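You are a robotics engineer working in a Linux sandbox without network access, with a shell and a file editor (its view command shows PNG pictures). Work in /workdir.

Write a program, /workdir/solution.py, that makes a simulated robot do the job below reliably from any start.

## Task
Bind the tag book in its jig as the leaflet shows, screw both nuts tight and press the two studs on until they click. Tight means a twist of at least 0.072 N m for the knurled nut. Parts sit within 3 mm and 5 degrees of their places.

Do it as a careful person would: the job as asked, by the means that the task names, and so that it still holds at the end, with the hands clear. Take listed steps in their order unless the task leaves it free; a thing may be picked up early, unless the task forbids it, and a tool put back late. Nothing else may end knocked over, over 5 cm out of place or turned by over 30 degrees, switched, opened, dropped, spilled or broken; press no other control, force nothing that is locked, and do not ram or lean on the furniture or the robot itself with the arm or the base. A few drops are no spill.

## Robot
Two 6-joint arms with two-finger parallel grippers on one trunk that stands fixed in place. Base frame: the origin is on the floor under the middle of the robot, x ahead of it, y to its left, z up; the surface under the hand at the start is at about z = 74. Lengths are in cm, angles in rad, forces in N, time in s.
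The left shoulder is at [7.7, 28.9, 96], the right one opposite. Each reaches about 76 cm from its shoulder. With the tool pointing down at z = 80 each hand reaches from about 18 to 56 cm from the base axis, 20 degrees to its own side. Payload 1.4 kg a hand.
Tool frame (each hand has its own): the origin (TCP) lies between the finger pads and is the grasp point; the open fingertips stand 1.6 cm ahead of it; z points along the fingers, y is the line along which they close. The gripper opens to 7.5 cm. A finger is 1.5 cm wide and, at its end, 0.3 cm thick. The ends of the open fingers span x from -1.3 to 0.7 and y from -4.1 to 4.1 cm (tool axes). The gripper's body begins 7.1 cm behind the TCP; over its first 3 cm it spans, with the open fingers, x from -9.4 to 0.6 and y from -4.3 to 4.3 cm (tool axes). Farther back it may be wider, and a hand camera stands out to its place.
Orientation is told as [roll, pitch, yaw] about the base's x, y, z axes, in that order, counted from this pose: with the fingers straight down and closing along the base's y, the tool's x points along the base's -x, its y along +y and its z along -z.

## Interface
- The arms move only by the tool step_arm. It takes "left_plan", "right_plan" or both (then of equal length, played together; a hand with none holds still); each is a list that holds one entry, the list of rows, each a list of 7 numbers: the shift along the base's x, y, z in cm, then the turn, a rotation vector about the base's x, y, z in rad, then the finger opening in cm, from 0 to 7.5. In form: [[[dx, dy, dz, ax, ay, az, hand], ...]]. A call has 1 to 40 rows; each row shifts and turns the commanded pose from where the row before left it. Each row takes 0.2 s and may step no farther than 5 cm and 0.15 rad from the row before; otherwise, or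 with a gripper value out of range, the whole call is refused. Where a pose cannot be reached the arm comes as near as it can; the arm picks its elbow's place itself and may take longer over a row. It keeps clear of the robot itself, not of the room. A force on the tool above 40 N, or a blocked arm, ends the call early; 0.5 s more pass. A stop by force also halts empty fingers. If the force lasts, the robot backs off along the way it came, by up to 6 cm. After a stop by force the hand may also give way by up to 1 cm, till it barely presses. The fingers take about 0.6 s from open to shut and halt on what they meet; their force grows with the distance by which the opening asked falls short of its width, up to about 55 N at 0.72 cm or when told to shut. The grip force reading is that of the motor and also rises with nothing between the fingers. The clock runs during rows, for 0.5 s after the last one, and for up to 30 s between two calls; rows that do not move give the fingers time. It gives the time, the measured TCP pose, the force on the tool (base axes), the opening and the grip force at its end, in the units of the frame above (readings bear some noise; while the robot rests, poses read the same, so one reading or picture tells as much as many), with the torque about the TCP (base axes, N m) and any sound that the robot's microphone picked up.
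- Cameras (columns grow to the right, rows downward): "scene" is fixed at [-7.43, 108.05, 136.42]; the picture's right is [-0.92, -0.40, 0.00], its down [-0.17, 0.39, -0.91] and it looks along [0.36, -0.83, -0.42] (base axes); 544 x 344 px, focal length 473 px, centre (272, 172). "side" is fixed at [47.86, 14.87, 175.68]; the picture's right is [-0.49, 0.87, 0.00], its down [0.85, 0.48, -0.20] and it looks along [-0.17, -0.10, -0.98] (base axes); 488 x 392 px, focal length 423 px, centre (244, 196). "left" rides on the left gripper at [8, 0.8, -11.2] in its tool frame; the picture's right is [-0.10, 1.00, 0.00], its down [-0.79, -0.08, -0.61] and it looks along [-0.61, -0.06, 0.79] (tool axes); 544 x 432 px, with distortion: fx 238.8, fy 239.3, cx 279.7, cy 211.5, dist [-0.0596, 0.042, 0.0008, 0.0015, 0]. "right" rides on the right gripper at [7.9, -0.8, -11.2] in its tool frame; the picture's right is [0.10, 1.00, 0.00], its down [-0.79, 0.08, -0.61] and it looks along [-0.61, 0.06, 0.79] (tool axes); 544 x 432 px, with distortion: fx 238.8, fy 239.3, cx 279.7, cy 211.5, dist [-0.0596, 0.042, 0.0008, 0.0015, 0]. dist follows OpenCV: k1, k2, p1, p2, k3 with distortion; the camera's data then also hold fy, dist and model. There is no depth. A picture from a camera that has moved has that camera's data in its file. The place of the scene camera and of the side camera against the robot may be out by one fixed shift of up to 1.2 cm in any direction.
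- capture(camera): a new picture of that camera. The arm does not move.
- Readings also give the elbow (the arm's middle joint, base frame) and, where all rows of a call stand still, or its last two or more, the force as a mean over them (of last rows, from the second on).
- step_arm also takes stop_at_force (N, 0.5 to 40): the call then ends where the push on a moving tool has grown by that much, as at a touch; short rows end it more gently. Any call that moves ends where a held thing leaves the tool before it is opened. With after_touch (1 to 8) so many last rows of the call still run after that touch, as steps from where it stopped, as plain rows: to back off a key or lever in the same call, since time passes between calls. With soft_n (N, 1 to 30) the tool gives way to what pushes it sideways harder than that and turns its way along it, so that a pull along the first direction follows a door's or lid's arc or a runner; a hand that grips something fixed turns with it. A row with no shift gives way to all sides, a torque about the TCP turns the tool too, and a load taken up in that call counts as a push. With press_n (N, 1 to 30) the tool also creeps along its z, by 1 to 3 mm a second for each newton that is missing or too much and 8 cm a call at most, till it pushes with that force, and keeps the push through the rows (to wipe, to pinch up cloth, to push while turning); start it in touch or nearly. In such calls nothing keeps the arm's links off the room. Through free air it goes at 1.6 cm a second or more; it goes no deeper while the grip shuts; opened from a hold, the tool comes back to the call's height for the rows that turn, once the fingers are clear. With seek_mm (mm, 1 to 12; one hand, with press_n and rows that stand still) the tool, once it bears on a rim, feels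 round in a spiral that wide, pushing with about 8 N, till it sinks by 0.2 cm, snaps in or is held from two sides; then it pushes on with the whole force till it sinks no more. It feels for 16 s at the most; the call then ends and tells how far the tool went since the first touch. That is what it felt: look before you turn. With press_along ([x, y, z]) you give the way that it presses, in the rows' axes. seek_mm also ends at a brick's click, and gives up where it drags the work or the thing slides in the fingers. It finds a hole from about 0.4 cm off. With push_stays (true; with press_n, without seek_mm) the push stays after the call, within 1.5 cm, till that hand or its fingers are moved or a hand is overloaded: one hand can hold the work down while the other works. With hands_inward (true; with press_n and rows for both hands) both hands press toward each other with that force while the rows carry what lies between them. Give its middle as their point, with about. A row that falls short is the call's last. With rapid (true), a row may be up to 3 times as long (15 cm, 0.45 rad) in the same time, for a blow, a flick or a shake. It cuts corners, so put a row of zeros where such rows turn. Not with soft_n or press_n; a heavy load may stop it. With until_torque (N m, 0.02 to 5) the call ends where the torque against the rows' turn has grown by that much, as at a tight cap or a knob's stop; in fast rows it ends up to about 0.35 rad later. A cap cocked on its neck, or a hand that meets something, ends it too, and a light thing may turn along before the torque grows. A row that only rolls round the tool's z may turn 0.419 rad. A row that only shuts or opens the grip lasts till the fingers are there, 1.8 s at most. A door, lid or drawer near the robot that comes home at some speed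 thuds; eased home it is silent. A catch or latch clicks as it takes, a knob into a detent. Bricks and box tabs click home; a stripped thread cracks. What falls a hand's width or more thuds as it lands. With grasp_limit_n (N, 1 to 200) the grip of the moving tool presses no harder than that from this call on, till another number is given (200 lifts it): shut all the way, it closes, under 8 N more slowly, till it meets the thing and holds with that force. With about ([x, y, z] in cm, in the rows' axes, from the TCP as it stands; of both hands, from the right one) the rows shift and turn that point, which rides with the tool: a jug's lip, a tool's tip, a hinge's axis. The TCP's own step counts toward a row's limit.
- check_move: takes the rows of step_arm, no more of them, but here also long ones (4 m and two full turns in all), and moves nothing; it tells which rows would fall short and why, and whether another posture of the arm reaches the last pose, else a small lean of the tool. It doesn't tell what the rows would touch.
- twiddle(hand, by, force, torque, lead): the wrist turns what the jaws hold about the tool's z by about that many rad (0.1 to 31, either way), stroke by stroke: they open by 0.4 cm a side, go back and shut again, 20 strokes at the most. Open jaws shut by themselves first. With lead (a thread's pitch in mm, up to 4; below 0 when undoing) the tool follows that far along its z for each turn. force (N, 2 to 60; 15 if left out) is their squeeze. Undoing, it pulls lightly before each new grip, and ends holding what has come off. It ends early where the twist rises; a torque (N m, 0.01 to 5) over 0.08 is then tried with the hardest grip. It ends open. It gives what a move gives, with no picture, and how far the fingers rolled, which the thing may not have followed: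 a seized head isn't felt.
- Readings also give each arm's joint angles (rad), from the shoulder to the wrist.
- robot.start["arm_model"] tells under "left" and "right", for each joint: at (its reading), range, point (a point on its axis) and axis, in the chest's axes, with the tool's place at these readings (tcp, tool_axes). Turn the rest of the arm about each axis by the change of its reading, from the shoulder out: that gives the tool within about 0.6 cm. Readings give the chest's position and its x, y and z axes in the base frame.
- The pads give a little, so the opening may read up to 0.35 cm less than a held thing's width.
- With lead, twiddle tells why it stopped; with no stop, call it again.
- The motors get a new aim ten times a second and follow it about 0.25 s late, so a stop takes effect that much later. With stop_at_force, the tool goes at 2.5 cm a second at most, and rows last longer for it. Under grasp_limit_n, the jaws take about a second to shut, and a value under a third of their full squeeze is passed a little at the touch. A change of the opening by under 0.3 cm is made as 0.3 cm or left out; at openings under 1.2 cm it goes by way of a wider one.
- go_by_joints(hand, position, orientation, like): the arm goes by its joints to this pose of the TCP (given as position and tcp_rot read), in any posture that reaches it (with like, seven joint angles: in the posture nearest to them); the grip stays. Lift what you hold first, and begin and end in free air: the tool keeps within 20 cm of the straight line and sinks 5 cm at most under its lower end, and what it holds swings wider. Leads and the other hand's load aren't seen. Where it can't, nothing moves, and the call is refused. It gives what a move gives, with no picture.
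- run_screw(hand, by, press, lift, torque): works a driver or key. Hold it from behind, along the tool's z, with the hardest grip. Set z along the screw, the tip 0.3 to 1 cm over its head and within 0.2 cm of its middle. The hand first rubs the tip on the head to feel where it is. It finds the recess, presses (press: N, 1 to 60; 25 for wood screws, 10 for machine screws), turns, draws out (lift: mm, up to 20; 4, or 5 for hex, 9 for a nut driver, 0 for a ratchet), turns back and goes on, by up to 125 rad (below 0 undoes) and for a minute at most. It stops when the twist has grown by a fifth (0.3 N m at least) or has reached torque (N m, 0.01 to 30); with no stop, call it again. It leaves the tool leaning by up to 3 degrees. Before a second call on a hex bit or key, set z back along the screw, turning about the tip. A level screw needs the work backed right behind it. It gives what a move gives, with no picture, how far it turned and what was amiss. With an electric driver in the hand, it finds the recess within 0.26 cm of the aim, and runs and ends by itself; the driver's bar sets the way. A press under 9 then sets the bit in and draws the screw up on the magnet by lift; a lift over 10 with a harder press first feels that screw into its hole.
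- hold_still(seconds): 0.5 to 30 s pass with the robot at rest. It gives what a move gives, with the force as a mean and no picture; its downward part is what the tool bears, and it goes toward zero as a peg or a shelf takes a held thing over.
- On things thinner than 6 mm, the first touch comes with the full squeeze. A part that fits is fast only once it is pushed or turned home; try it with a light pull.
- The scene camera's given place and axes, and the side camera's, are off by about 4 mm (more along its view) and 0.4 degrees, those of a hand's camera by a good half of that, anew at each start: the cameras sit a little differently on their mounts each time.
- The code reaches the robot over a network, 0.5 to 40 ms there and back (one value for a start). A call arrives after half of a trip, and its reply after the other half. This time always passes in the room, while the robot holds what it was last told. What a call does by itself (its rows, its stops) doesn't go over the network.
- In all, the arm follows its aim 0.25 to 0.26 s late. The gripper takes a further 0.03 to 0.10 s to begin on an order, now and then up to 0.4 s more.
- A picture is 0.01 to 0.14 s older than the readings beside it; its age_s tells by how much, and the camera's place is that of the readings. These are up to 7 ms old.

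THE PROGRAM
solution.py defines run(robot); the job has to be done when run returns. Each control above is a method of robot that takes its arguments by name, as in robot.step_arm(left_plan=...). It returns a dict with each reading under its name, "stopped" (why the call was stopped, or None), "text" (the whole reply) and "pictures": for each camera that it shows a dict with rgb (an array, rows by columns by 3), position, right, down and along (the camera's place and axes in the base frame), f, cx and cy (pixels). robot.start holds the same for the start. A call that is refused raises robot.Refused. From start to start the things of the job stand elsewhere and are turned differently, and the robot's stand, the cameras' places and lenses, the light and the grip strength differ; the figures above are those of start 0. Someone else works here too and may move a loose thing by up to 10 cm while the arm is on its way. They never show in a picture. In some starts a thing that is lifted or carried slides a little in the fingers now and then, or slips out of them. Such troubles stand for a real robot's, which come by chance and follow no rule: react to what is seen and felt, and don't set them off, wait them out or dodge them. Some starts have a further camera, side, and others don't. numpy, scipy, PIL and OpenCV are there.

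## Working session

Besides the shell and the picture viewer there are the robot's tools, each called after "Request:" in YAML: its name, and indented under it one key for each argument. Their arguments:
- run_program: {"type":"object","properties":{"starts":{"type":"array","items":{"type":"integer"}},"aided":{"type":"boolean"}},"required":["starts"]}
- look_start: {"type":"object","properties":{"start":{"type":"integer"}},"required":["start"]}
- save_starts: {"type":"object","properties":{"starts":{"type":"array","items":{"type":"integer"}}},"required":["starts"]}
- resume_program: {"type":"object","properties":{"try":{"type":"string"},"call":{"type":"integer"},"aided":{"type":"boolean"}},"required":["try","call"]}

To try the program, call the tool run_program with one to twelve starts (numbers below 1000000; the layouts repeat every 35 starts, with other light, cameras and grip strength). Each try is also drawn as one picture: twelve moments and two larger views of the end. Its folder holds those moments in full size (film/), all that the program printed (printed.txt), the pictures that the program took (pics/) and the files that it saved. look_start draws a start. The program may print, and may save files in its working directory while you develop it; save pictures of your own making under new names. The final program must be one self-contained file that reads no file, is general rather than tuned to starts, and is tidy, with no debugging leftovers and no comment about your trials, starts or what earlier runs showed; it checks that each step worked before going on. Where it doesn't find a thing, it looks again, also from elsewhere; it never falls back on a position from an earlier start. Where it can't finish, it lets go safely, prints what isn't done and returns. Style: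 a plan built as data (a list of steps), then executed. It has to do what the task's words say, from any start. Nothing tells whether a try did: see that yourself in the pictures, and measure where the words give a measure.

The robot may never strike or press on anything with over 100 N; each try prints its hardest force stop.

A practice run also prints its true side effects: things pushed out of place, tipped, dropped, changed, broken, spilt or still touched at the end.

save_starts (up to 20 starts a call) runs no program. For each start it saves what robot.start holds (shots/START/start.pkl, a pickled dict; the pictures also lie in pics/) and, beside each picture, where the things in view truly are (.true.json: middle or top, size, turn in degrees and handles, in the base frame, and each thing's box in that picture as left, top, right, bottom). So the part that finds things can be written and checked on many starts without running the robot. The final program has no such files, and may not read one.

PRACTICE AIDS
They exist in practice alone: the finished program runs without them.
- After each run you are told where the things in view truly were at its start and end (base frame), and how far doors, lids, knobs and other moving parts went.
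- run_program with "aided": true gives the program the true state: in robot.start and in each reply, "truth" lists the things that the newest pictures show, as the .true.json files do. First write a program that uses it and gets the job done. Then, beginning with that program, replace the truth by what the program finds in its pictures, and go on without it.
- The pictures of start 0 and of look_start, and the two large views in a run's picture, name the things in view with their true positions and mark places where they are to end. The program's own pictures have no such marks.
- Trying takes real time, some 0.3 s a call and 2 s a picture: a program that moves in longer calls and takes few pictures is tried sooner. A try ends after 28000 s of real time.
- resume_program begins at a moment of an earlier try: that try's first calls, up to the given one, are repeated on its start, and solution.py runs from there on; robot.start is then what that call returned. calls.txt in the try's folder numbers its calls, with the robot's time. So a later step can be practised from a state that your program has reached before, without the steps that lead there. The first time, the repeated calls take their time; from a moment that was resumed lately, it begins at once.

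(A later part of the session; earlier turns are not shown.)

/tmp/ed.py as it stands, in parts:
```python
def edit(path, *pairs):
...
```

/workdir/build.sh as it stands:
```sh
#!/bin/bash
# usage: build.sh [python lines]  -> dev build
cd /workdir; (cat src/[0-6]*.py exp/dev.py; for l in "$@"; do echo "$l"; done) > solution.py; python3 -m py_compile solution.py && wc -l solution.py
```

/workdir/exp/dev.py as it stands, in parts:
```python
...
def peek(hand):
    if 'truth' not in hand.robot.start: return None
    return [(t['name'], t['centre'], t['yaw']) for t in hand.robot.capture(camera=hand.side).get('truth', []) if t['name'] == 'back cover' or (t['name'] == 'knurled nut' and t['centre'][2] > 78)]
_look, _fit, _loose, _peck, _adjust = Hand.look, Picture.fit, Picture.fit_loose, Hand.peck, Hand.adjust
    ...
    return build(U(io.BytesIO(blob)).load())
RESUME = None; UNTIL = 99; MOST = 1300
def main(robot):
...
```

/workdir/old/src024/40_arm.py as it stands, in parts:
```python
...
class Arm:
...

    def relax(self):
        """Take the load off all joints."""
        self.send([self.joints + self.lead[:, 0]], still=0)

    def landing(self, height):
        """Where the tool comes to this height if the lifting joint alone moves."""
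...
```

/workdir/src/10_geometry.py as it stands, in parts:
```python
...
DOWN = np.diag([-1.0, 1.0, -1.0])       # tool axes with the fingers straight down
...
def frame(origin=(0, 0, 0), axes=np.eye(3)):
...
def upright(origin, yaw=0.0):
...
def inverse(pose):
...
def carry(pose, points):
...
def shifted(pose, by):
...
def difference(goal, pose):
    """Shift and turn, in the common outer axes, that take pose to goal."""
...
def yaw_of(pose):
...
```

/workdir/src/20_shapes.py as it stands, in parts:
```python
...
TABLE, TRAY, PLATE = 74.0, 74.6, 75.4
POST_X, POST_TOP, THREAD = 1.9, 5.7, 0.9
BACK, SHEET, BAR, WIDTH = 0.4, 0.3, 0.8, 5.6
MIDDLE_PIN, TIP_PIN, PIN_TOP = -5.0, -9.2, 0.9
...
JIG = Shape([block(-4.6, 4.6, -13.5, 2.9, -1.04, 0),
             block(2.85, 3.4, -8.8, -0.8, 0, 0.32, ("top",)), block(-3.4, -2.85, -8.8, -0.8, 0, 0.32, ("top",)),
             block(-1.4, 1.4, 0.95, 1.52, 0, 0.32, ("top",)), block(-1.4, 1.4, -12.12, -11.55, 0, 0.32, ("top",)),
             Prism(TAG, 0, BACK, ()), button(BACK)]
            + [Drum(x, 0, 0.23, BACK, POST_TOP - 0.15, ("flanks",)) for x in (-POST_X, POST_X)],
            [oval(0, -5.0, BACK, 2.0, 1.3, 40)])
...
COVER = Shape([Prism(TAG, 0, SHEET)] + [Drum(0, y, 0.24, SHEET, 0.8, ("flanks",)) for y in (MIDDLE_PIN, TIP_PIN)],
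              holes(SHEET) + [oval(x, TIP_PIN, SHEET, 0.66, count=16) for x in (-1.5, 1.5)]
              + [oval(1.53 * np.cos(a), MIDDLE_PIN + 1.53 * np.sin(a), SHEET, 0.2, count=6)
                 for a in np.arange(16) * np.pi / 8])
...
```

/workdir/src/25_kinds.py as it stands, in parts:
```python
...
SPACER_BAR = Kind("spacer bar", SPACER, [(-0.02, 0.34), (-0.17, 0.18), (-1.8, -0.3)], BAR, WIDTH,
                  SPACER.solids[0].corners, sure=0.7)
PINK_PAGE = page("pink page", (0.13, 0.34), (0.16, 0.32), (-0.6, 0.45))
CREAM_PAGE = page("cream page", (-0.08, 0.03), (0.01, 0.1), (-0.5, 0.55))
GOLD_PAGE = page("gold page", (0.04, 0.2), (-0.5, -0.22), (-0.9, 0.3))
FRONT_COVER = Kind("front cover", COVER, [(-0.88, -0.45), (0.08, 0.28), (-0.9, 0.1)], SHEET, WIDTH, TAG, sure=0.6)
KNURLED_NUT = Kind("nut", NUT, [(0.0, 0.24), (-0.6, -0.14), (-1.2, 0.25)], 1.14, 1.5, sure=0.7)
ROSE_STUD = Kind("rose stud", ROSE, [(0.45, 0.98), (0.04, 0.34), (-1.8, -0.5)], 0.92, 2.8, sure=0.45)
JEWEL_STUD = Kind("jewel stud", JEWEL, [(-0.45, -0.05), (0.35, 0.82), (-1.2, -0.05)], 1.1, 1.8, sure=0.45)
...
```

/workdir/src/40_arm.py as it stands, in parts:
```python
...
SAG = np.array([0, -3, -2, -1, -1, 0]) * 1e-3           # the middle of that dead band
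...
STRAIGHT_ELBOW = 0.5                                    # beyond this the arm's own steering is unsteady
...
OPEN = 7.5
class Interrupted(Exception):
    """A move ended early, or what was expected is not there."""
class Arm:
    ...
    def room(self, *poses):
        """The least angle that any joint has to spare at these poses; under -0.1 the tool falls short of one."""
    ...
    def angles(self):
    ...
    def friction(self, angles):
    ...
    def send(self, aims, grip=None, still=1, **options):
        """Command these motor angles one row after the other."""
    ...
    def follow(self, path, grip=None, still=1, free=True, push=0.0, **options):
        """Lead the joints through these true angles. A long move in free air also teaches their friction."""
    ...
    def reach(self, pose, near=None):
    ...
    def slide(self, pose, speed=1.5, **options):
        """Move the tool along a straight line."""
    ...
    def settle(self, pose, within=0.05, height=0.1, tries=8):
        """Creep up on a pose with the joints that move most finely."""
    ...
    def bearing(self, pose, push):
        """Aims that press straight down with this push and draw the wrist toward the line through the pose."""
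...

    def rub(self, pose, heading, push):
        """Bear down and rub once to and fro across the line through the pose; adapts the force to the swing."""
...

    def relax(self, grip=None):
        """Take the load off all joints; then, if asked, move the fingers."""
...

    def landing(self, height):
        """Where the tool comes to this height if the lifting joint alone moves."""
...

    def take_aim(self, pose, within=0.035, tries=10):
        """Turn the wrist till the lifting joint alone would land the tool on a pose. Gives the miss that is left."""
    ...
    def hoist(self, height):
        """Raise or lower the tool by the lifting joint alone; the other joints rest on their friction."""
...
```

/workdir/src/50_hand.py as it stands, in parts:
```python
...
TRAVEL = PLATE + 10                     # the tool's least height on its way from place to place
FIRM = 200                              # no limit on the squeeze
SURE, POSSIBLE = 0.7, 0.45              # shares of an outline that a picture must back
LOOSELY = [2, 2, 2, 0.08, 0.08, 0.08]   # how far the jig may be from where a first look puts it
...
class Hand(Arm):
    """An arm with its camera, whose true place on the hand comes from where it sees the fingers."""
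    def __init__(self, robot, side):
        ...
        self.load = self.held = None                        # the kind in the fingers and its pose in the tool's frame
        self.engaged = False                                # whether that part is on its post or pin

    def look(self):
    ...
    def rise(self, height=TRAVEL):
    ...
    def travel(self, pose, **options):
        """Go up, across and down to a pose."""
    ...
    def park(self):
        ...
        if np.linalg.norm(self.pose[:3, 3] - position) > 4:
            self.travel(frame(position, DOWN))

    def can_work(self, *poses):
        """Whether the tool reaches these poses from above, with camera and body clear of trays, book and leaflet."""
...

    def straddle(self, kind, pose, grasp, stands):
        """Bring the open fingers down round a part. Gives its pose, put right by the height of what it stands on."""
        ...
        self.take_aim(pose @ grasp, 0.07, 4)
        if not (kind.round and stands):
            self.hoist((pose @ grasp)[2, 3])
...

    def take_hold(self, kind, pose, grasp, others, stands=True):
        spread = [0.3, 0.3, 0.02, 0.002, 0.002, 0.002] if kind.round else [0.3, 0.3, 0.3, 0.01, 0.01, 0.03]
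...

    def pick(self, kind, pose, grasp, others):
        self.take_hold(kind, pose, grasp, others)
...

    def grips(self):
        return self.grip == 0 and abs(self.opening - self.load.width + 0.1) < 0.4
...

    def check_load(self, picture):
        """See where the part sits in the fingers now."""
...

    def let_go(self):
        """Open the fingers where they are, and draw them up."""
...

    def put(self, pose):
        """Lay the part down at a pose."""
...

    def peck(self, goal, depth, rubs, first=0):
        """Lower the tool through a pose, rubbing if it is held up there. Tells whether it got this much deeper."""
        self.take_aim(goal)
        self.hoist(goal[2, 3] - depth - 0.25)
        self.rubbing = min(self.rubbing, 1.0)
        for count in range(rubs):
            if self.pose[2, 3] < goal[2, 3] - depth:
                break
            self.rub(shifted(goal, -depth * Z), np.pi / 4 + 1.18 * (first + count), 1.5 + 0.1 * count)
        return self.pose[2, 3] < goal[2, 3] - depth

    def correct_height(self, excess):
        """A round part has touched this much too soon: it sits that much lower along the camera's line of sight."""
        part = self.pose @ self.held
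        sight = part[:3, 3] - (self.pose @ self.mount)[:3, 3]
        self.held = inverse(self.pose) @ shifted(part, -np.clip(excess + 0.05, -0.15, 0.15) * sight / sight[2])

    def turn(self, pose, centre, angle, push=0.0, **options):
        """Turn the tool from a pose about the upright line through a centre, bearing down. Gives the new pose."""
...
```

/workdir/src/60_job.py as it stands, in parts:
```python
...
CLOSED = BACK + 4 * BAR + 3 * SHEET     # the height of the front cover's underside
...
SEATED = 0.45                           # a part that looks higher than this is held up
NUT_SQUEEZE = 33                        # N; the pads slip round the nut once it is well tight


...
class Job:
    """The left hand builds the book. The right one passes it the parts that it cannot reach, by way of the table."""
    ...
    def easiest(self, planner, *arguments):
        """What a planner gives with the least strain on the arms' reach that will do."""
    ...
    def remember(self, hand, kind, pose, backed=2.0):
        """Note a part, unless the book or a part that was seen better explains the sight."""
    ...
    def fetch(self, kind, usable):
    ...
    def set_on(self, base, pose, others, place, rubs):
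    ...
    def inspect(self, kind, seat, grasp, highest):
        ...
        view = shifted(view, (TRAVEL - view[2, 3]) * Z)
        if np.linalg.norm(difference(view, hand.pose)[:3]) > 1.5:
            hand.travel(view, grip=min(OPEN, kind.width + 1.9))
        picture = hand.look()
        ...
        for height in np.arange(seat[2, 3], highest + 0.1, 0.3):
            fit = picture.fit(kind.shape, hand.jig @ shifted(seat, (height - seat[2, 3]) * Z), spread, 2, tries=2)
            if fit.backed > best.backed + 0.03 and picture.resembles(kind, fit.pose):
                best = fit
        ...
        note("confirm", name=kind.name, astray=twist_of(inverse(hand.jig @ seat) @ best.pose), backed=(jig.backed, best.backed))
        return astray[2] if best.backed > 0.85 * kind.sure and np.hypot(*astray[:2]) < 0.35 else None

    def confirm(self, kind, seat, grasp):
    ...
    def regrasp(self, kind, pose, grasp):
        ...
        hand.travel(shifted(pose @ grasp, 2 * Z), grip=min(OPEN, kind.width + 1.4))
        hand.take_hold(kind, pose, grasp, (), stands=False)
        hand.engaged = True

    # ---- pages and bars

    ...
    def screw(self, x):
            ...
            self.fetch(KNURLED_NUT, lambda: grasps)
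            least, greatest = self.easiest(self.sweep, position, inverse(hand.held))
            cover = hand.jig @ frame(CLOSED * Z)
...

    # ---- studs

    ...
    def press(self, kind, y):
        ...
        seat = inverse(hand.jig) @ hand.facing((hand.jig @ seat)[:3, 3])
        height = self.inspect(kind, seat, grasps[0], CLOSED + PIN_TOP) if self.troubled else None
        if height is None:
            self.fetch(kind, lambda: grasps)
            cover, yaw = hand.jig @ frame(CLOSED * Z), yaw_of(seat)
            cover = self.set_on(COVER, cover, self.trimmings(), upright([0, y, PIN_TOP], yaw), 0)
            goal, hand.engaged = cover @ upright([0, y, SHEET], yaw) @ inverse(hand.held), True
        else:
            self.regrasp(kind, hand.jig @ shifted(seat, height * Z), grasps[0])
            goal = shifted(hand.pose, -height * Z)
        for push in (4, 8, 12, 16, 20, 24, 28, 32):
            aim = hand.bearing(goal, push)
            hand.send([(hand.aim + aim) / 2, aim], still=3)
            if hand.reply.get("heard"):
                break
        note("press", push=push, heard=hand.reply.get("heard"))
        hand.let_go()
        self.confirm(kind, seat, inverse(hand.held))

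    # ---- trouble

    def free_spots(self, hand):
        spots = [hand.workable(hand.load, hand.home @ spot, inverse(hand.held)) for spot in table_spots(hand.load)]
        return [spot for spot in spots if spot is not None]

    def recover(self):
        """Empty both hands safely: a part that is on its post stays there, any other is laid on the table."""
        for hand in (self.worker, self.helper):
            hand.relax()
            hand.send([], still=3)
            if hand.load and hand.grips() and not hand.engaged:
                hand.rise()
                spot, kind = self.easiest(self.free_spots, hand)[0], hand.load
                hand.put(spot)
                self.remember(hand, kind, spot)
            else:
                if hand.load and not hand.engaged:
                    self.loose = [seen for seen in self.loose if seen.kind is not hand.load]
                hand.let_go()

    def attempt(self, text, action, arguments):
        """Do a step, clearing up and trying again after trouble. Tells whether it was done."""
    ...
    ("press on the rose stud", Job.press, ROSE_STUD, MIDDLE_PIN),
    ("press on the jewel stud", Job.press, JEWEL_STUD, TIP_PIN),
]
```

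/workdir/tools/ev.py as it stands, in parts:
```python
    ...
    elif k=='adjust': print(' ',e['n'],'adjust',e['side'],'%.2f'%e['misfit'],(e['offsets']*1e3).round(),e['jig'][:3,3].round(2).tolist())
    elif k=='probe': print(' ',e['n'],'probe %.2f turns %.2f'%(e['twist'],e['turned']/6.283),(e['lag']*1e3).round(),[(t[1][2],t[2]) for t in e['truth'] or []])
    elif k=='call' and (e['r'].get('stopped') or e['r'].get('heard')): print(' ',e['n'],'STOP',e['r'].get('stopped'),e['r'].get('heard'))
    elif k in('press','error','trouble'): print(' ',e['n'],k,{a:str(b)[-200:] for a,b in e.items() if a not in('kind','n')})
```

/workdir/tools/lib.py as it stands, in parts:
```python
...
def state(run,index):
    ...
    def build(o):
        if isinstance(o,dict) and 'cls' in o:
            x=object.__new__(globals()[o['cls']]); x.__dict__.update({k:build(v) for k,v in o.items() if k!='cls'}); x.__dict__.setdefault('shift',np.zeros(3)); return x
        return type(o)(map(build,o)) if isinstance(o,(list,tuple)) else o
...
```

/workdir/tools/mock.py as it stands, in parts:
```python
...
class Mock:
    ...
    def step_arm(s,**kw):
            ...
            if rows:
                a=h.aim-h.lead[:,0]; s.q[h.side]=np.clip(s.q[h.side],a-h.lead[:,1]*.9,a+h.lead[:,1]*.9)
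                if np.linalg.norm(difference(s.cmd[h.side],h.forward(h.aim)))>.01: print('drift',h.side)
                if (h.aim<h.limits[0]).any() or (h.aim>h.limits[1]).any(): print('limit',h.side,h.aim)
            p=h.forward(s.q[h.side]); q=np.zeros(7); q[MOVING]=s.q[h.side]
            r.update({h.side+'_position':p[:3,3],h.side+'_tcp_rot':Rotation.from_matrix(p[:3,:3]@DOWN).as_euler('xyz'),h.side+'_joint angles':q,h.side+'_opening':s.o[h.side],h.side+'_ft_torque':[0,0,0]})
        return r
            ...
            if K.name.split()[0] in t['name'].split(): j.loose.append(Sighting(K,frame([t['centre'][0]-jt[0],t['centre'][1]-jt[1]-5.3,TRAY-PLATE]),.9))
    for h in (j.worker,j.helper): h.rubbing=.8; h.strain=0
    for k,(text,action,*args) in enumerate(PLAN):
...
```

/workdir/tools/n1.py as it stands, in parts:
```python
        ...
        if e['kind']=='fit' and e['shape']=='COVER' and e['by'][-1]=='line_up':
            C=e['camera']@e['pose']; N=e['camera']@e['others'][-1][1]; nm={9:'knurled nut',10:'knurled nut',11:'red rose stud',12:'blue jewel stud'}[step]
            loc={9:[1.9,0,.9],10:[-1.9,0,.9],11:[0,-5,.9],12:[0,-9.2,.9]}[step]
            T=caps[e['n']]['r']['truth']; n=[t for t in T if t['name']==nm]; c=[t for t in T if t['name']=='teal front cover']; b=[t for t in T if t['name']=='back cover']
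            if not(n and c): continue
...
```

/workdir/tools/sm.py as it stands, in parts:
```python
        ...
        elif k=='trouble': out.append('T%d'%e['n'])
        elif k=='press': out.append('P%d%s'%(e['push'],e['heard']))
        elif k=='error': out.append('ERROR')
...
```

```bash
cd /workdir/tools; cat > /tmp/e2.py <<'E'
import sys; sys.path.insert(0,'/workdir/tools')
from ed import edit
edit('/workdir/src/40_arm.py',
('''    def rub(self''','''    def bear(self, pose, push):
        aim = self.bearing(pose, push)
        self.send([(self.aim + aim) / 2, aim], still=2)

    def rub(self'''),
(('    def relax(','    def landing('),'''    def relax(self):
        """Take the load off all joints."""
        self.send([self.joints + SAG], still=0)

'''))
edit('/workdir/src/50_hand.py',
('''FIRM = 200                              # no limit on the squeeze
''',''),
('''        self.engaged = False   ''','''        self.grasp = self.source = None                     # the grasp that was meant, and where the part lay
        self.engaged = False   '''),
('''            self.travel(frame(position, DOWN))
''','''            self.travel(frame(position, DOWN))
            self.relax()
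'''),
(('    def take_hold(','    def pick('),'''    def take_hold(self, kind, pose, grasp, others):
        spread = [0.3, 0.3, 0.02, 0.002, 0.002, 0.002] if kind.round else [0.3, 0.3, 0.3, 0.01, 0.01, 0.03]
        for slack in (0, 0, 0.1, 0.2):
            pose = self.straddle(kind, pose, grasp)
            fit = self.look().fit(kind.shape, pose, spread, 8, others)
            pose, miss = fit.pose, difference(self.pose, fit.pose @ grasp)
            if fit.backed < POSSIBLE:
                break
            if np.linalg.norm(miss[:2]) < 0.28 + slack and -0.25 - slack < miss[2] < (0.2 if kind.round else 0.32):
                self.load, self.grasp, self.source, self.held = kind, grasp, pose, inverse(self.pose) @ pose
                self.held[1, 3] = 0
                return self.shut()
        raise Interrupted(f"the {kind.name} is not between the fingers")

    def shut(self):
        self.send([], grip=0, still=3)
        self.check_grip()

'''),
('def straddle(self, kind, pose, grasp, stands)','def straddle(self, kind, pose, grasp)'),
('if not (kind.round and stands):','if self.engaged or not kind.round:'),
(('    def grips(','    def check_load('),'''    def holds(self):
        return self.grip == 0 and self.opening > 0.2

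    def check_grip(self):
        if abs(self.opening - self.load.width + 0.1) > 0.4:
            raise Interrupted(f"the {self.load.name} is not held as it should be")

'''),
(('    def let_go(','    def put('),'''    def release(self):
        self.relax()
        self.send([], grip=min(OPEN, self.opening + 1.6), still=2)

    def let_go(self):
        """Open the fingers where they are, if they hold anything, and draw them up."""
        if self.holds():
            self.release()
        self.load, self.engaged = None, False
        self.rise()

'''),
(('    def peck(','    def correct_height('),'''    def peck(self, goal, depth, rubs, first=0):
        """Lower the tool through a pose; if it is held up there, push and rub. Tells whether it got this much deeper."""
        deeper = shifted(goal, -depth * Z)
        self.take_aim(goal)
        self.hoist(deeper[2, 3] - 0.25)
        self.rubbing = min(self.rubbing, 1.0)
        if self.load.round and self.pose[2, 3] > deeper[2, 3]:
            self.bear(deeper, 3)
        for count in range(rubs):
            if self.pose[2, 3] < deeper[2, 3]:
                break
            self.rub(deeper, np.pi / 4 + 1.18 * (first + count), 1.5 + 0.1 * count)
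        miss = difference(self.pose, deeper)
        return miss[2] < 0 and np.linalg.norm(miss[:2]) < 0.5

'''),
(('    def turn(',None),'''    def turn(self, pose, centre, angle, push=0.0):
        """Turn the tool from a pose about the upright line through a centre, bearing down. Gives the new pose."""
        steps = np.r_[0.5, np.ones(int(abs(angle) / 0.13)), 0.5]
        poses = [frame(centre) @ upright((0, 0, 0), share * angle) @ frame(-centre) @ pose
                 for share in np.cumsum(steps) / steps.sum()]
        path = [self.angles]
        for passed in poses:
            path.append(self.reach(passed, path[-1]))
        self.follow(path[1:], free=False, push=push)
        return poses[-1]
'''))
edit('/workdir/src/60_job.py',
('''NUT_SQUEEZE = 33                        # N; the pads slip round the nut once it is well tight
''','''TURN = 2 * np.pi
IDLE_TWIST = 0.11                       # N m; the wrist needs less than this while the nut runs freely
'''),
('''        if np.linalg.norm(difference(view, hand.pose)[:3]) > 1.5:
''','''        if np.linalg.norm(difference(view, hand.pose)[:3]) > 1.5 or hand.grip < kind.width:
'''),
('''            fit = picture.fit(kind.shape, hand.jig @ shifted(seat, (height - seat[2, 3]) * Z), spread, 2, tries=2)
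''','''            raised = hand.jig @ shifted(seat, (height - seat[2, 3]) * Z)
            fit = picture.fit(kind.shape, raised, spread, 2, [(JIG, hand.jig)], tries=2)
'''),
('best.backed > 0.85 * kind.sure and','best.backed > min(0.55, kind.sure) and'),
('''        hand.take_hold(kind, pose, grasp, (), stands=False)
        hand.engaged = True
''','''        hand.engaged = True
        hand.take_hold(kind, pose, grasp, ())
'''),
(('''            least, greatest = self.easiest(self.sweep, position, inv''','    # ---- studs'),'''            least, greatest = self.easiest(self.sweep, position, hand.grasp)
            cover = hand.jig @ frame(CLOSED * Z)
            place = upright([x, 0, POST_TOP - CLOSED], (least + 3 * greatest) / 4 - yaw_of(cover))
            cover = self.set_on(COVER, cover, self.trimmings(), place, 0)
            hand.engaged = True
            self.tighten(carry(cover, [x, 0, SHEET]), 5.3 * TURN)
        else:
            self.regrasp(KNURLED_NUT, hand.jig @ shifted(seat, height * Z), grasps[0])
            self.tighten(hand.source[:3, 3] - height * Z, 0)
        hand.let_go()
        self.confirm(KNURLED_NUT, seat, hand.grasp)

    def tighten(self, centre, slack):
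        """Turn the nut down: in whole strokes for its slack, then bit by bit till the wrist feels it tight."""
        hand, felt = self.worker, 0.0
        least, greatest = self.easiest(self.sweep, centre, hand.grasp)
        nut = hand.pose @ hand.held
        yaw = yaw_of(nut)
        tool = upright([*centre[:2], nut[2, 3]], yaw) @ inverse(hand.held)
        while felt < 0.15:
            if slack < -8 * TURN:
                raise Interrupted("the nut does not get tight")
            if yaw < least + 0.15:
                hand.release()
                tool, yaw = hand.turn(upright(centre + 0.1 * Z, yaw) @ hand.grasp, centre, greatest - yaw), greatest
                hand.settle(tool, 0.22, 0.2, 3)
                hand.shut()
            step = min(yaw - least, max(slack, 0.2))
            tool, yaw, slack = hand.turn(tool, centre, -step, push=3), yaw - step, slack - step
            felt = max(0.0, felt + hand.twist - IDLE_TWIST) * (slack < 0)
            note("probe", twist=hand.twist, felt=felt, slack=slack, yaw=yaw, miss=difference(hand.pose, tool), lag=hand.aim - hand.joints, truth=peek(hand) if yaw < least + 0.15 or felt >= 0.15 else None)

'''),
(('''        height = self.inspect(kind, seat, grasps[0], CLOSED + PIN_TOP)''','    def attempt('),'''        height = self.inspect(kind, seat, grasps[0], CLOSED + PIN_TOP) if self.troubled else None
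        if height is None:
            self.fetch(kind, lambda: grasps)
            cover, hand.clicks = hand.jig @ frame(CLOSED * Z), 0
            cover = self.set_on(COVER, cover, self.trimmings(), upright([0, y, PIN_TOP], yaw_of(seat)), 0)
            hand.engaged = True
            self.push_home(cover @ upright([0, y, SHEET], yaw_of(seat)) @ inverse(hand.held))
        elif not hand.clicks:
            self.regrasp(kind, hand.jig @ shifted(seat, height * Z), grasps[0])
            self.push_home(shifted(hand.pose, -height * Z))
        self.confirm(kind, seat, hand.grasp)

    def push_home(self, goal):
        hand = self.worker
        for push in range(6, 37, 3):
            if not hand.clicks:
                hand.bear(goal, push)
                note("press", push=push, heard=hand.reply.get("heard"), miss=difference(hand.pose, goal))
        if not hand.clicks:
            raise Interrupted(f"the {hand.load.name} does not click")
        hand.let_go()

    # ---- trouble

    def recover(self):
        """Empty both hands safely: a part that is on its post stays there, any other goes back where it lay."""
        for hand in (self.worker, self.helper):
            kind = None if hand.engaged else hand.load
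            hand.relax()
            hand.send([], still=2)
            if kind and hand.holds():
                if np.linalg.norm(difference(hand.source @ hand.grasp, hand.pose)[:3]) > 1:
                    hand.put(hand.source)
                self.remember(hand, kind, hand.source)
            elif kind:
                self.loose = [seen for seen in self.loose if seen.kind is not kind]
            hand.let_go()

    def withdraw(self):
        self.recover()
        self.helper.park()
        self.worker.park()

'''),
('''JEWEL_STUD, TIP_PIN),
]
''','''JEWEL_STUD, TIP_PIN),
    ("take the hands clear", Job.withdraw),
]


def run(robot):
    job = Job(robot)
    for index, (text, action, *arguments) in enumerate(PLAN):
        if not job.attempt(text, action, arguments):
            print("Not done:", "; ".join(step[0] for step in PLAN[index:]))
            job.attempt("let go", Job.withdraw, ())
            return
    print("The book is bound.")
'''))
edit('/workdir/tools/ev.py',(("    elif k=='probe'","    elif k=='call'"),'''    elif k=='probe': print(' ',e['n'],'probe %.2f felt %.2f slack %.2f yaw %.1f'%(e['twist'],e['felt'],e['slack']/6.283,e['yaw']),(e['miss']*U).round().astype(int).tolist(),(e['lag']*1e3).round().astype(int).tolist(),[(t[1],t[2],t[3]) for t in e['truth'] or []])
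'''))
edit('/workdir/exp/dev.py',("(t['name'], t['centre'], t['yaw'])","(t['name'], t['centre'], t['yaw'], t.get('tilt'))"),("    if 'truth' not in hand.robot.start: return None","    if 'truth' not in hand.robot.start or not PEEK: return None"),("RESUME = None;","PEEK = True; RESUME = None;"))
edit('/workdir/tools/sm.py',("elif k=='press': out.append('P%d%s'%(e['push'],e['heard']))","elif k=='press' and (e['heard'] or e['push']>35): out.append('P%d%s'%(e['push'],e['heard']))\n        elif k=='probe' and e['felt']>=.15: out.append('N%.2f/%.2f'%(5.3-e['slack']/6.283,e['twist']))"))
edit('/workdir/tools/lib.py',("x.__dict__.setdefault('shift',np.zeros(3));","x.__dict__.setdefault('shift',np.zeros(3)); [x.__dict__.setdefault(k,v) for k,v in dict(clicks=0,wear=np.ones(6),owed=np.zeros(6)).items()];"))
edit('/workdir/tools/mock.py',("a=h.aim-h.lead[:,0]; s.q[h.side]=np.clip(s.q[h.side],a-h.lead[:,1]*.9,a+h.lead[:,1]*.9)","a=h.aim-SAG; f=h.friction(h.angles); s.q[h.side]=np.clip(s.q[h.side],a-f*.9,a+f*.9)"),
("if (h.aim<h.limits[0]).any()","if (h.aim<h.limits[0]+[0,0,.05,0,0,0]).any()"),("h.side+'_ft_torque':[0,0,0]","h.side+'_ft_torque':[0,0,.2]"),
("h.rubbing=.8; h.strain=0","h.rubbing=.8; h.strain=0; h.limits[0,2]=STRAIGHT_ELBOW"),(">.01: print('drift'",">.02: print('drift'"))
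E
python3 /tmp/e2.py; grep -n "FIRM\|grips()" ../src/*.py; timeout 550 python3 mock.py 1 024:2 024:44 024:38 024:53 024:67 024:51 2>&1 | cut -c1-200 | uniq | head -40
```

```text
While trying to thread the first spacer bar: the spacer bar is not between the fingers
   trouble {'text': 'the spacer bar is not between the fingers'}
While trying to thread the pink page: the pink page is not between the fingers
   trouble {'text': 'the pink page is not between the fingers'}
While trying to thread the second spacer bar: the spacer bar is not between the fingers
   trouble {'text': 'the spacer bar is not between the fingers'}
While trying to thread the cream page: the cream page is not between the fingers
   trouble {'text': 'the cream page is not between the fingers'}
While trying to thread the third spacer bar: the spacer bar is not between the fingers
   trouble {'text': 'the spacer bar is not between the fingers'}
While trying to thread the gold page: the gold page is not between the fingers
   trouble {'text': 'the gold page is not between the fingers'}
While trying to thread the fourth spacer bar: the spacer bar is not between the fingers
   trouble {'text': 'the spacer bar is not between the fingers'}
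While trying to thread the front cover: the front cover is not between the fingers
   trouble {'text': 'the front cover is not between the fingers'}
While trying to screw the far nut tight: the nut does not go on
   trouble {'text': 'the nut does not go on'}
While trying to screw the far nut tight: the nut is not between the fingers
   trouble {'text': 'the nut is not between the fingers'}
While trying to screw the far nut tight: the nut is not between the fingers
   trouble {'text': 'the nut is not between the fingers'}
While trying to screw the far nut tight: the nut is not between the fingers
   trouble {'text': 'the nut is not between the fingers'}
While trying to screw the far nut tight: the nut is not between the fingers
   trouble {'text': 'the nut is not between the fingers'}
024:2 ['43', '39', '40', '41', '42', '43', '38', '38', '308!'] rows 3498 cpu 8
While trying to thread the first spacer bar: the spacer bar is not between the fingers
   trouble {'text': 'the spacer bar is not between the fingers'}
While trying to thread the pink page: the pink page is not between the fingers
   trouble {'text': 'the pink page is not between the fingers'}
While trying to thread the second spacer bar: the spacer bar is not between the fingers
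   trouble {'text': 'the spacer bar is not between the fingers'}
While trying to thread the cream page: the cream page is not between the fingers
   trouble {'text': 'the cream page is not between the fingers'}
While trying to thread the third spacer bar: the spacer bar is not between the fingers
   trouble {'text': 'the spacer bar is not between the fingers'}
While trying to thread the gold page: the gold page is not between the fingers
   trouble {'text': 'the gold page is not between the fingers'}
While trying to thread the fourth spacer bar: no spacer bar is to be seen
```

```bash
cd /workdir/tools; cat > n5.py <<'E'
from mock import *
import mock,lib
_s=Hand.straddle
def st(h,k,p,g):
    r=_s(h,k,p,g); print(h.side,k.name,difference(h.pose,r@g).round(2),'room %.2f'%h.room(r@g),h.angles.round(2),h.wear.round(2)); return r
Hand.straddle=st
j=state('024:2',1); m=Mock(j); j.worker.robot=j.helper.robot=m
for h in (j.worker,j.helper): h.limits[0,2]=STRAIGHT_ELBOW
j.attempt('x',Job.thread,(SPACER_BAR,))
E
python3 n5.py 2>&1 | head
```

```text
left spacer bar [-0.41  0.09  0.63 -0.05  0.02  0.  ] room 0.05 [ 0.11  1.3   0.84  1.08  2.13 -1.45] [1.04 1.11 1.   1.08 0.97 1.04]
left spacer bar [-0.42  0.09  0.63 -0.05  0.02  0.  ] room 0.05 [ 0.11  1.3   0.84  1.09  2.13 -1.44] [1.04 1.11 1.   1.03 0.94 1.  ]
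left spacer bar [-0.43  0.09  0.63 -0.05  0.02  0.  ] room 0.05 [ 0.11  1.3   0.84  1.09  2.13 -1.44] [1.04 1.11 1.   0.99 0.9  0.96]
left spacer bar [-0.42  0.09  0.64 -0.05  0.02  0.  ] room 0.05 [ 0.11  1.3   0.84  1.09  2.13 -1.45] [1.04 1.11 1.   0.99 0.87 0.92]
While trying to x: the spacer bar is not between the fingers
   trouble {'text': 'the spacer bar is not between the fingers'}
```

```bash
cd /workdir/tools; grep -n -A10 "def hoist" ../src/40_arm.py; grep -n -A16 "def straddle" ../src/50_hand.py; cat >> n5.py <<'E'
h=j.worker; h.slide(shifted(h.pose,-8*Z)); print(h.pose[:3,3],h.aim-h.joints); h.hoist(h.pose[2,3]-.7); print(h.pose[:3,3],h.aim-h.joints,h.friction(h.angles),h.joints-m.q['left'])
E
python3 n5.py | tail -2
```

```text
234:    def hoist(self, height):
235-        """Raise or lower the tool by the lifting joint alone; the other joints rest on their friction."""
236-        reached, rates = self.forward(self.angles, True)
237-        step = (height - reached[2, 3]) / rates[2, 1]
238-        loaded = self.joints + SAG + LIFT * np.sign(step) * self.friction(self.angles)
239-        shares = np.linspace(0, 1, 2 + int(abs(step) / 0.003))
240-        self.send([loaded + LIFT * share * step for share in shares], still=2)
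165:    def straddle(self, kind, pose, grasp):
166-        """Bring the open fingers down round a part. Gives its pose, put right by the height of what it stands on."""
167-        above = shifted(pose @ grasp, 0.7 * Z)
168-        self.slide(above)
169-        self.settle(above, 0.15, 0.3, 4)
170-        self.take_aim(pose @ grasp, 0.07, 4)
171-        if self.engaged or not kind.round:
172-            self.hoist((pose @ grasp)[2, 3])
173-            return pose
174-        floor, sight = self.touch_down(pose[2, 3]), pose[:3, 3] - (above @ self.mount)[:3, 3]
175-        pose = shifted(pose, sight * (floor - pose[2, 3]) / sight[2])
176-        self.settle(pose @ grasp, 0.1, 0.07, 5)
177-        return pose
178-
179-    def take_hold(self, kind, pose, grasp, others):
180-        spread = [0.3, 0.3, 0.02, 0.002, 0.002, 0.002] if kind.round else [0.3, 0.3, 0.3, 0.01, 0.01, 0.03]
181-        for slack in (0, 0, 0.1, 0.2):
[56.406  7.306 79.267] [ 0.015  0.056 -0.015 -0.049 -0.004  0.029]
[55.47   7.482 78.804] [ 0.004  0.043 -0.015 -0.031 -0.002  0.014] [0.006 0.033 0.014 0.01  0.01  0.009] [-0.01  -0.029  0.026  0.039 -0.005 -0.021]
```

```bash
cd /workdir/tools; sed -i "s/h.side+'_position':p\[:3,3\]/h.side+'_position':p[:3,3]-h.shift/" mock.py; (timeout 550 python3 mock.py 1 024:2 024:44 024:38 024:53 024:67 024:36 2>&1 | grep -v "^ " | cut -c1-200 | uniq | head -20) & (timeout 550 python3 mock.py 1 024:51 024:19 024:35 024:46 024:6  2>&1 | grep -v "^ " | cut -c1-200 | uniq | head -20); wait
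```

```text
drift right
024:51 ['23', '23', '24', '43', '45', '24', '44', '42', '136', '140', '21', '41', '6'] rows 4089 cpu 7
024:19 ['43', '23', '43', '44', '24', '23', '23', '43', '93', '115', '21', '41', '6'] rows 3781 cpu 6
drift right
While trying to thread the fourth spacer bar: no spacer bar is to be seen
024:35 ['23', '23', '24', '45', '45', '24', '55', '43', '93', '114', '21', '41', '6'] rows 3876 cpu 7
drift right
024:46 ['47', '23', '24', '46', '24', '24', '45', '44', '93', '115', '21', '43', '6'] rows 3991 cpu 6
While trying to thread the fourth spacer bar: no spacer bar is to be seen
024:6 ['23', '23', '43', '44', '43', '23', '55', '42', '136', '115', '22', '43', '6'] rows 4151 cpu 7
024:2 ['23', '23', '23', '44', '43', '24', '43', '42', '159', '158', '21', '42', '6'] rows 4292 cpu 12
While trying to thread the fourth spacer bar: no spacer bar is to be seen
024:44 ['23', '23', '44', '44', '23', '24', '55', '43', '159', '159', '20', '41', '6'] rows 4286 cpu 7
While trying to press on the jewel stud: no jewel stud is to be seen
024:38 ['43', '23', '23', '43', '23', '23', '43', '43', '172', '165', '20', '55', '6'] rows 4328 cpu 17
024:53 ['43', '23', '23', '44', '24', '23', '43', '42', '158', '158', '21', '41', '6'] rows 4189 cpu 6
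024:67 ['43', '23', '44', '45', '23', '24', '24', '43', '93', '115', '20', '42', '6'] rows 3821 cpu 6
drift right
024:36 ['26', '23', '26', '43', '44', '23', '44', '42', '136', '158', '20', '41', '6'] rows 4255 cpu 7
```

```bash
cd /workdir/tools; ls ../shots | wc -l; cat m3.py | head -40
```

```text
35
from lib import *
import time
# survey pictures of logged runs through the current finder; compact score
tot={}
for r in sys.argv[1:]:
    L=log(r); pics=pictures(r,L); calls={e['n']:e for e in L if e['kind']=='call'}; j=state(r,1); j.loose=[]
    st=[e for e in L if e['kind']=='start'][0]['r']; jt=[t for t in st['truth'] if t['name']=='back cover'][0]['centre']; T={}; t0=time.process_time(); js=[]
    for e in L:
        if e['kind']=='look' and e['n']<28:
            h=j.worker if e['side']=='left' else j.helper
            P=load(pics[e['n']],e['mount'],e['opening']); P.camera=e['camera']; P.table_tint=h.table_tint
            if e['by'] in('find_jig','spot_jig'): js.append([round(P.fit(JIG,f.pose,LOOSELY,5,tries=24).backed,2) for f in P.search(BINDING_JIG,(25,75,-35,35),PLATE)])
            if e['by']!='survey': continue
            for t in calls[e['n']]['r'].get('truth',[]): T[t['name'],tuple(t['centre'])]=t
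            x,y=carry(h.home,BINDING_JIG.middle)[:2]; a=(e['camera']@inverse(e['mount']))[1,3]
            for K in PARTS:
                for f in P.search(K,(x-24,x+12,a-28,a+28),TRAY+.4*(K.height==SHEET),j.fixtures(h)): j.remember(h,K,f.pose,f.backed)
    out=[]
    for s in sorted(j.loose,key=lambda s:PARTS.index(s.kind)):
        p=carry(s.pose,s.kind.middle)+[jt[0],jt[1]+5.3,75.4]
        d=min([np.linalg.norm(p[:2]-t['centre'][:2]) for t in T.values() if s.kind.name.split()[0] in t['name'].split() and 'tray' not in t['name']]+[99])
        out.append('%s%d'%(s.kind.name[:2],s.backed*100)+('' if d<1.8 else '(FALSE %s)'%s.pose[:2,3].round()))
    print(r,js,len(out),' '.join(out),'%.1fs'%(time.process_time()-t0))
```

```bash
cd /workdir/tools; cat > n6.py <<'E'
from lib import *
# reach: strain needed for each seat and each fetch, all layouts from saved truth
base=state('024:35',1); KN={'spacer bar':SPACER_BAR,'pink page':PINK_PAGE,'cream page':CREAM_PAGE,'gold page':GOLD_PAGE,'teal front cover':FRONT_COVER,'knurled nut':KNURLED_NUT,'red rose stud':ROSE_STUD,'blue jewel stud':JEWEL_STUD}
for s in map(int,sys.argv[1:]):
    T=truth(s); j=base; jt=[t for t in T if t['name']=='back cover'][0]['centre']; J=frame([jt[0],jt[1]+5.3,PLATE]); out=[]
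    for h in (j.worker,j.helper): h.home=h.jig=J; h.offsets=np.zeros(6); h.shift=np.zeros(3); h.limits[0,2]=STRAIGHT_ELBOW
    for t in sorted(T,key=lambda t:t['name']):
        K=KN.get(t['name'])
        if not K: continue
        if K is KNURLED_NUT: us=[j.easiest(j.screwing_grasps,carry(J,[x,0,CLOSED+SHEET])) for x in (1.9,-1.9)]; us=[lambda g=g:g for g in us]
        elif K.round: g=j.easiest(j.pressing_grasps,K,frame([0,-5 if K is ROSE_STUD else -9.2,CLOSED+SHEET])); us=[lambda:g]
        else: us=[partial(j.threading_grasps,K,frame(z*Z)) for z in ((.4,3.7) if K is SPACER_BAR else (2.3,))]
        y=np.radians((t['yaw']+45)%90-45); P=upright([*t['centre'][:2],TRAY+.4*(K.height==SHEET)],y)@frame(-K.middle); r=''
        for u in us:
            try: p=j.easiest(j.plan_fetch,K,inverse(J)@P,u); r+=('d' if p[3] is None else p[0].side[0])+str([0,.16,.25,.33].index(j.worker.strain))
            except OutOfReach: r+='XX'
        out.append(K.name[:2]+':'+r)
    print(s,jt[:2],' '.join(out),flush=True)
E
(timeout 570 python3 n6.py $(seq 0 2 34) > /tmp/a.txt) & timeout 570 python3 n6.py $(seq 1 2 34) > /tmp/b.txt; wait; cat /tmp/a.txt /tmp/b.txt | sort -k2 | grep "[dlrX][123X]" ; cat /tmp/a.txt /tmp/b.txt | wc -l
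```

```text
3Traceback (most recent call last):
  File "/workdir/tools/n6.py", line 5, in <module>
    T=truth(s); j=base; jt=[t for t in T if t['name']=='back cover'][0]['centre']; J=frame([jt[0],jt[1]+5.3,PLATE]); out=[]
                           ~~~~~~~~~~~~~~~~~~~~~~~~~~~~~~~~~~~~~~~~~^^^
IndexError: list index out of range
Traceback (most recent call last):
  File "/workdir/tools/n6.py", line 5, in <module>
    T=truth(s); j=base; jt=[t for t in T if t['name']=='back cover'][0]['centre']; J=frame([jt[0],jt[1]+5.3,PLATE]); out=[]
                           ~~~~~~~~~~~~~~~~~~~~~~~~~~~~~~~~~~~~~~~~~^^^
IndexError: list index out of range
```

```bash
cd /workdir/tools; python3 - <<'E'
from lib import *
for s in range(35):
    T=truth(s); n=[t['name'] for t in T]
    if 'back cover' not in n: print(s,len(T),sorted(set(n)))
E
sed -i "s/jt=\[t for t in T if t\['name'\]=='back cover'\]\[0\]\['centre'\]/jt=([t for t in T if t['name'] in('back cover','binding jig')]+[{'centre':[57,-4]}])[0]['centre']/" n6.py; (timeout 570 python3 n6.py $(seq 0 2 34) > /tmp/a.txt) & timeout 570 python3 n6.py $(seq 1 2 34) > /tmp/b.txt; wait; cat /tmp/a.txt /tmp/b.txt | sort -k2 | grep "[dlrX][123X]" ; cat /tmp/a.txt /tmp/b.txt | wc -l
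```

```text
1 15 ['blue jewel stud', 'cover tray', 'cream page', 'gold page', 'knurled nut', 'page tray', 'pink page', 'pink t-shirt', 'red rose stud', 'spacer bar', 'teal front cover']
6 13 ['blue jewel stud', 'cream page', 'gold page', 'knurled nut', 'page tray', 'pink page', 'red rose stud', 'spacer bar', 'teal front cover']
9 14 ['blue jewel stud', 'cover tray', 'cream page', 'gold page', 'knurled nut', 'page tray', 'pink page', 'red rose stud', 'spacer bar', 'teal front cover']
17 14 ['blue jewel stud', 'cover tray', 'cream page', 'gold page', 'knurled nut', 'page tray', 'pink page', 'red rose stud', 'spacer bar', 'teal front cover']
25 13 ['blue jewel stud', 'cover tray', 'cream page', 'gold page', 'knurled nut', 'page tray', 'pink page', 'red rose stud', 'spacer bar', 'teal front cover']
28 14 ['blue jewel stud', 'cover tray', 'cream page', 'gold page', 'knurled nut', 'page tray', 'pink page', 'red rose stud', 'spacer bar', 'teal front cover']
1 [57, -4] je:r0 cr:r1 go:d0 nu:d0d0 nu:r0r0 pi:d0 ro:d0 sp:d0d0 sp:r0r0 sp:d0d0 sp:r0r0 fr:r1
17 [57, -4] je:r0 cr:r1 go:d0 nu:d0d0 nu:r0r0 pi:d0 ro:d0 sp:d0d0 sp:r0r0 sp:d0d0 sp:r0r0 fr:r1
28 [57, -4] je:r0 cr:r1 go:d0 nu:d0d0 nu:r0r0 pi:d0 ro:d0 sp:d0d0 sp:r0r0 sp:d0d0 sp:r0r0 fr:r1
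6 [57, -4] je:r0 cr:r1 go:d0 nu:d0d0 nu:r0r0 pi:d0 ro:d0 sp:d0d0 sp:r0r0 sp:d0d0 sp:r0r0 fr:r1
9 [57, -4] je:r0 cr:r1 go:d0 nu:d0d0 nu:r0r0 pi:d0 ro:d0 sp:d0d0 sp:r0r0 sp:d0d0 sp:r0r0 fr:r1
25 [57, -4] je:r0 cr:r1 go:d0 nu:r0r0 pi:d0 ro:d0 sp:d0d0 sp:r0r0 sp:d0d0 sp:r0r0 fr:r1
20 [57.0, -4.0] je:r0 cr:r1 go:d0 nu:d0d0 nu:r0r0 pi:d0 ro:d0 sp:d0d0 sp:r0r0 sp:d0d0 sp:r0r0 fr:r1
29 [57.0, -4.0] je:r0 cr:r1 go:d0 nu:d0d0 nu:r0r0 pi:d0 ro:d0 sp:d0d0 sp:r0r0 sp:d0d0 sp:r0r0 fr:r1
3 [57.0, -4.0] je:r0 cr:r1 go:d0 nu:d0d0 nu:r0r0 pi:d0 ro:d0 sp:l0l0 sp:r0r0 sp:d0d0 sp:r0r0 fr:r1
35
```

```bash
cd /workdir; ./build.sh "MOST=1100"
```

```text
1578 solution.py
```

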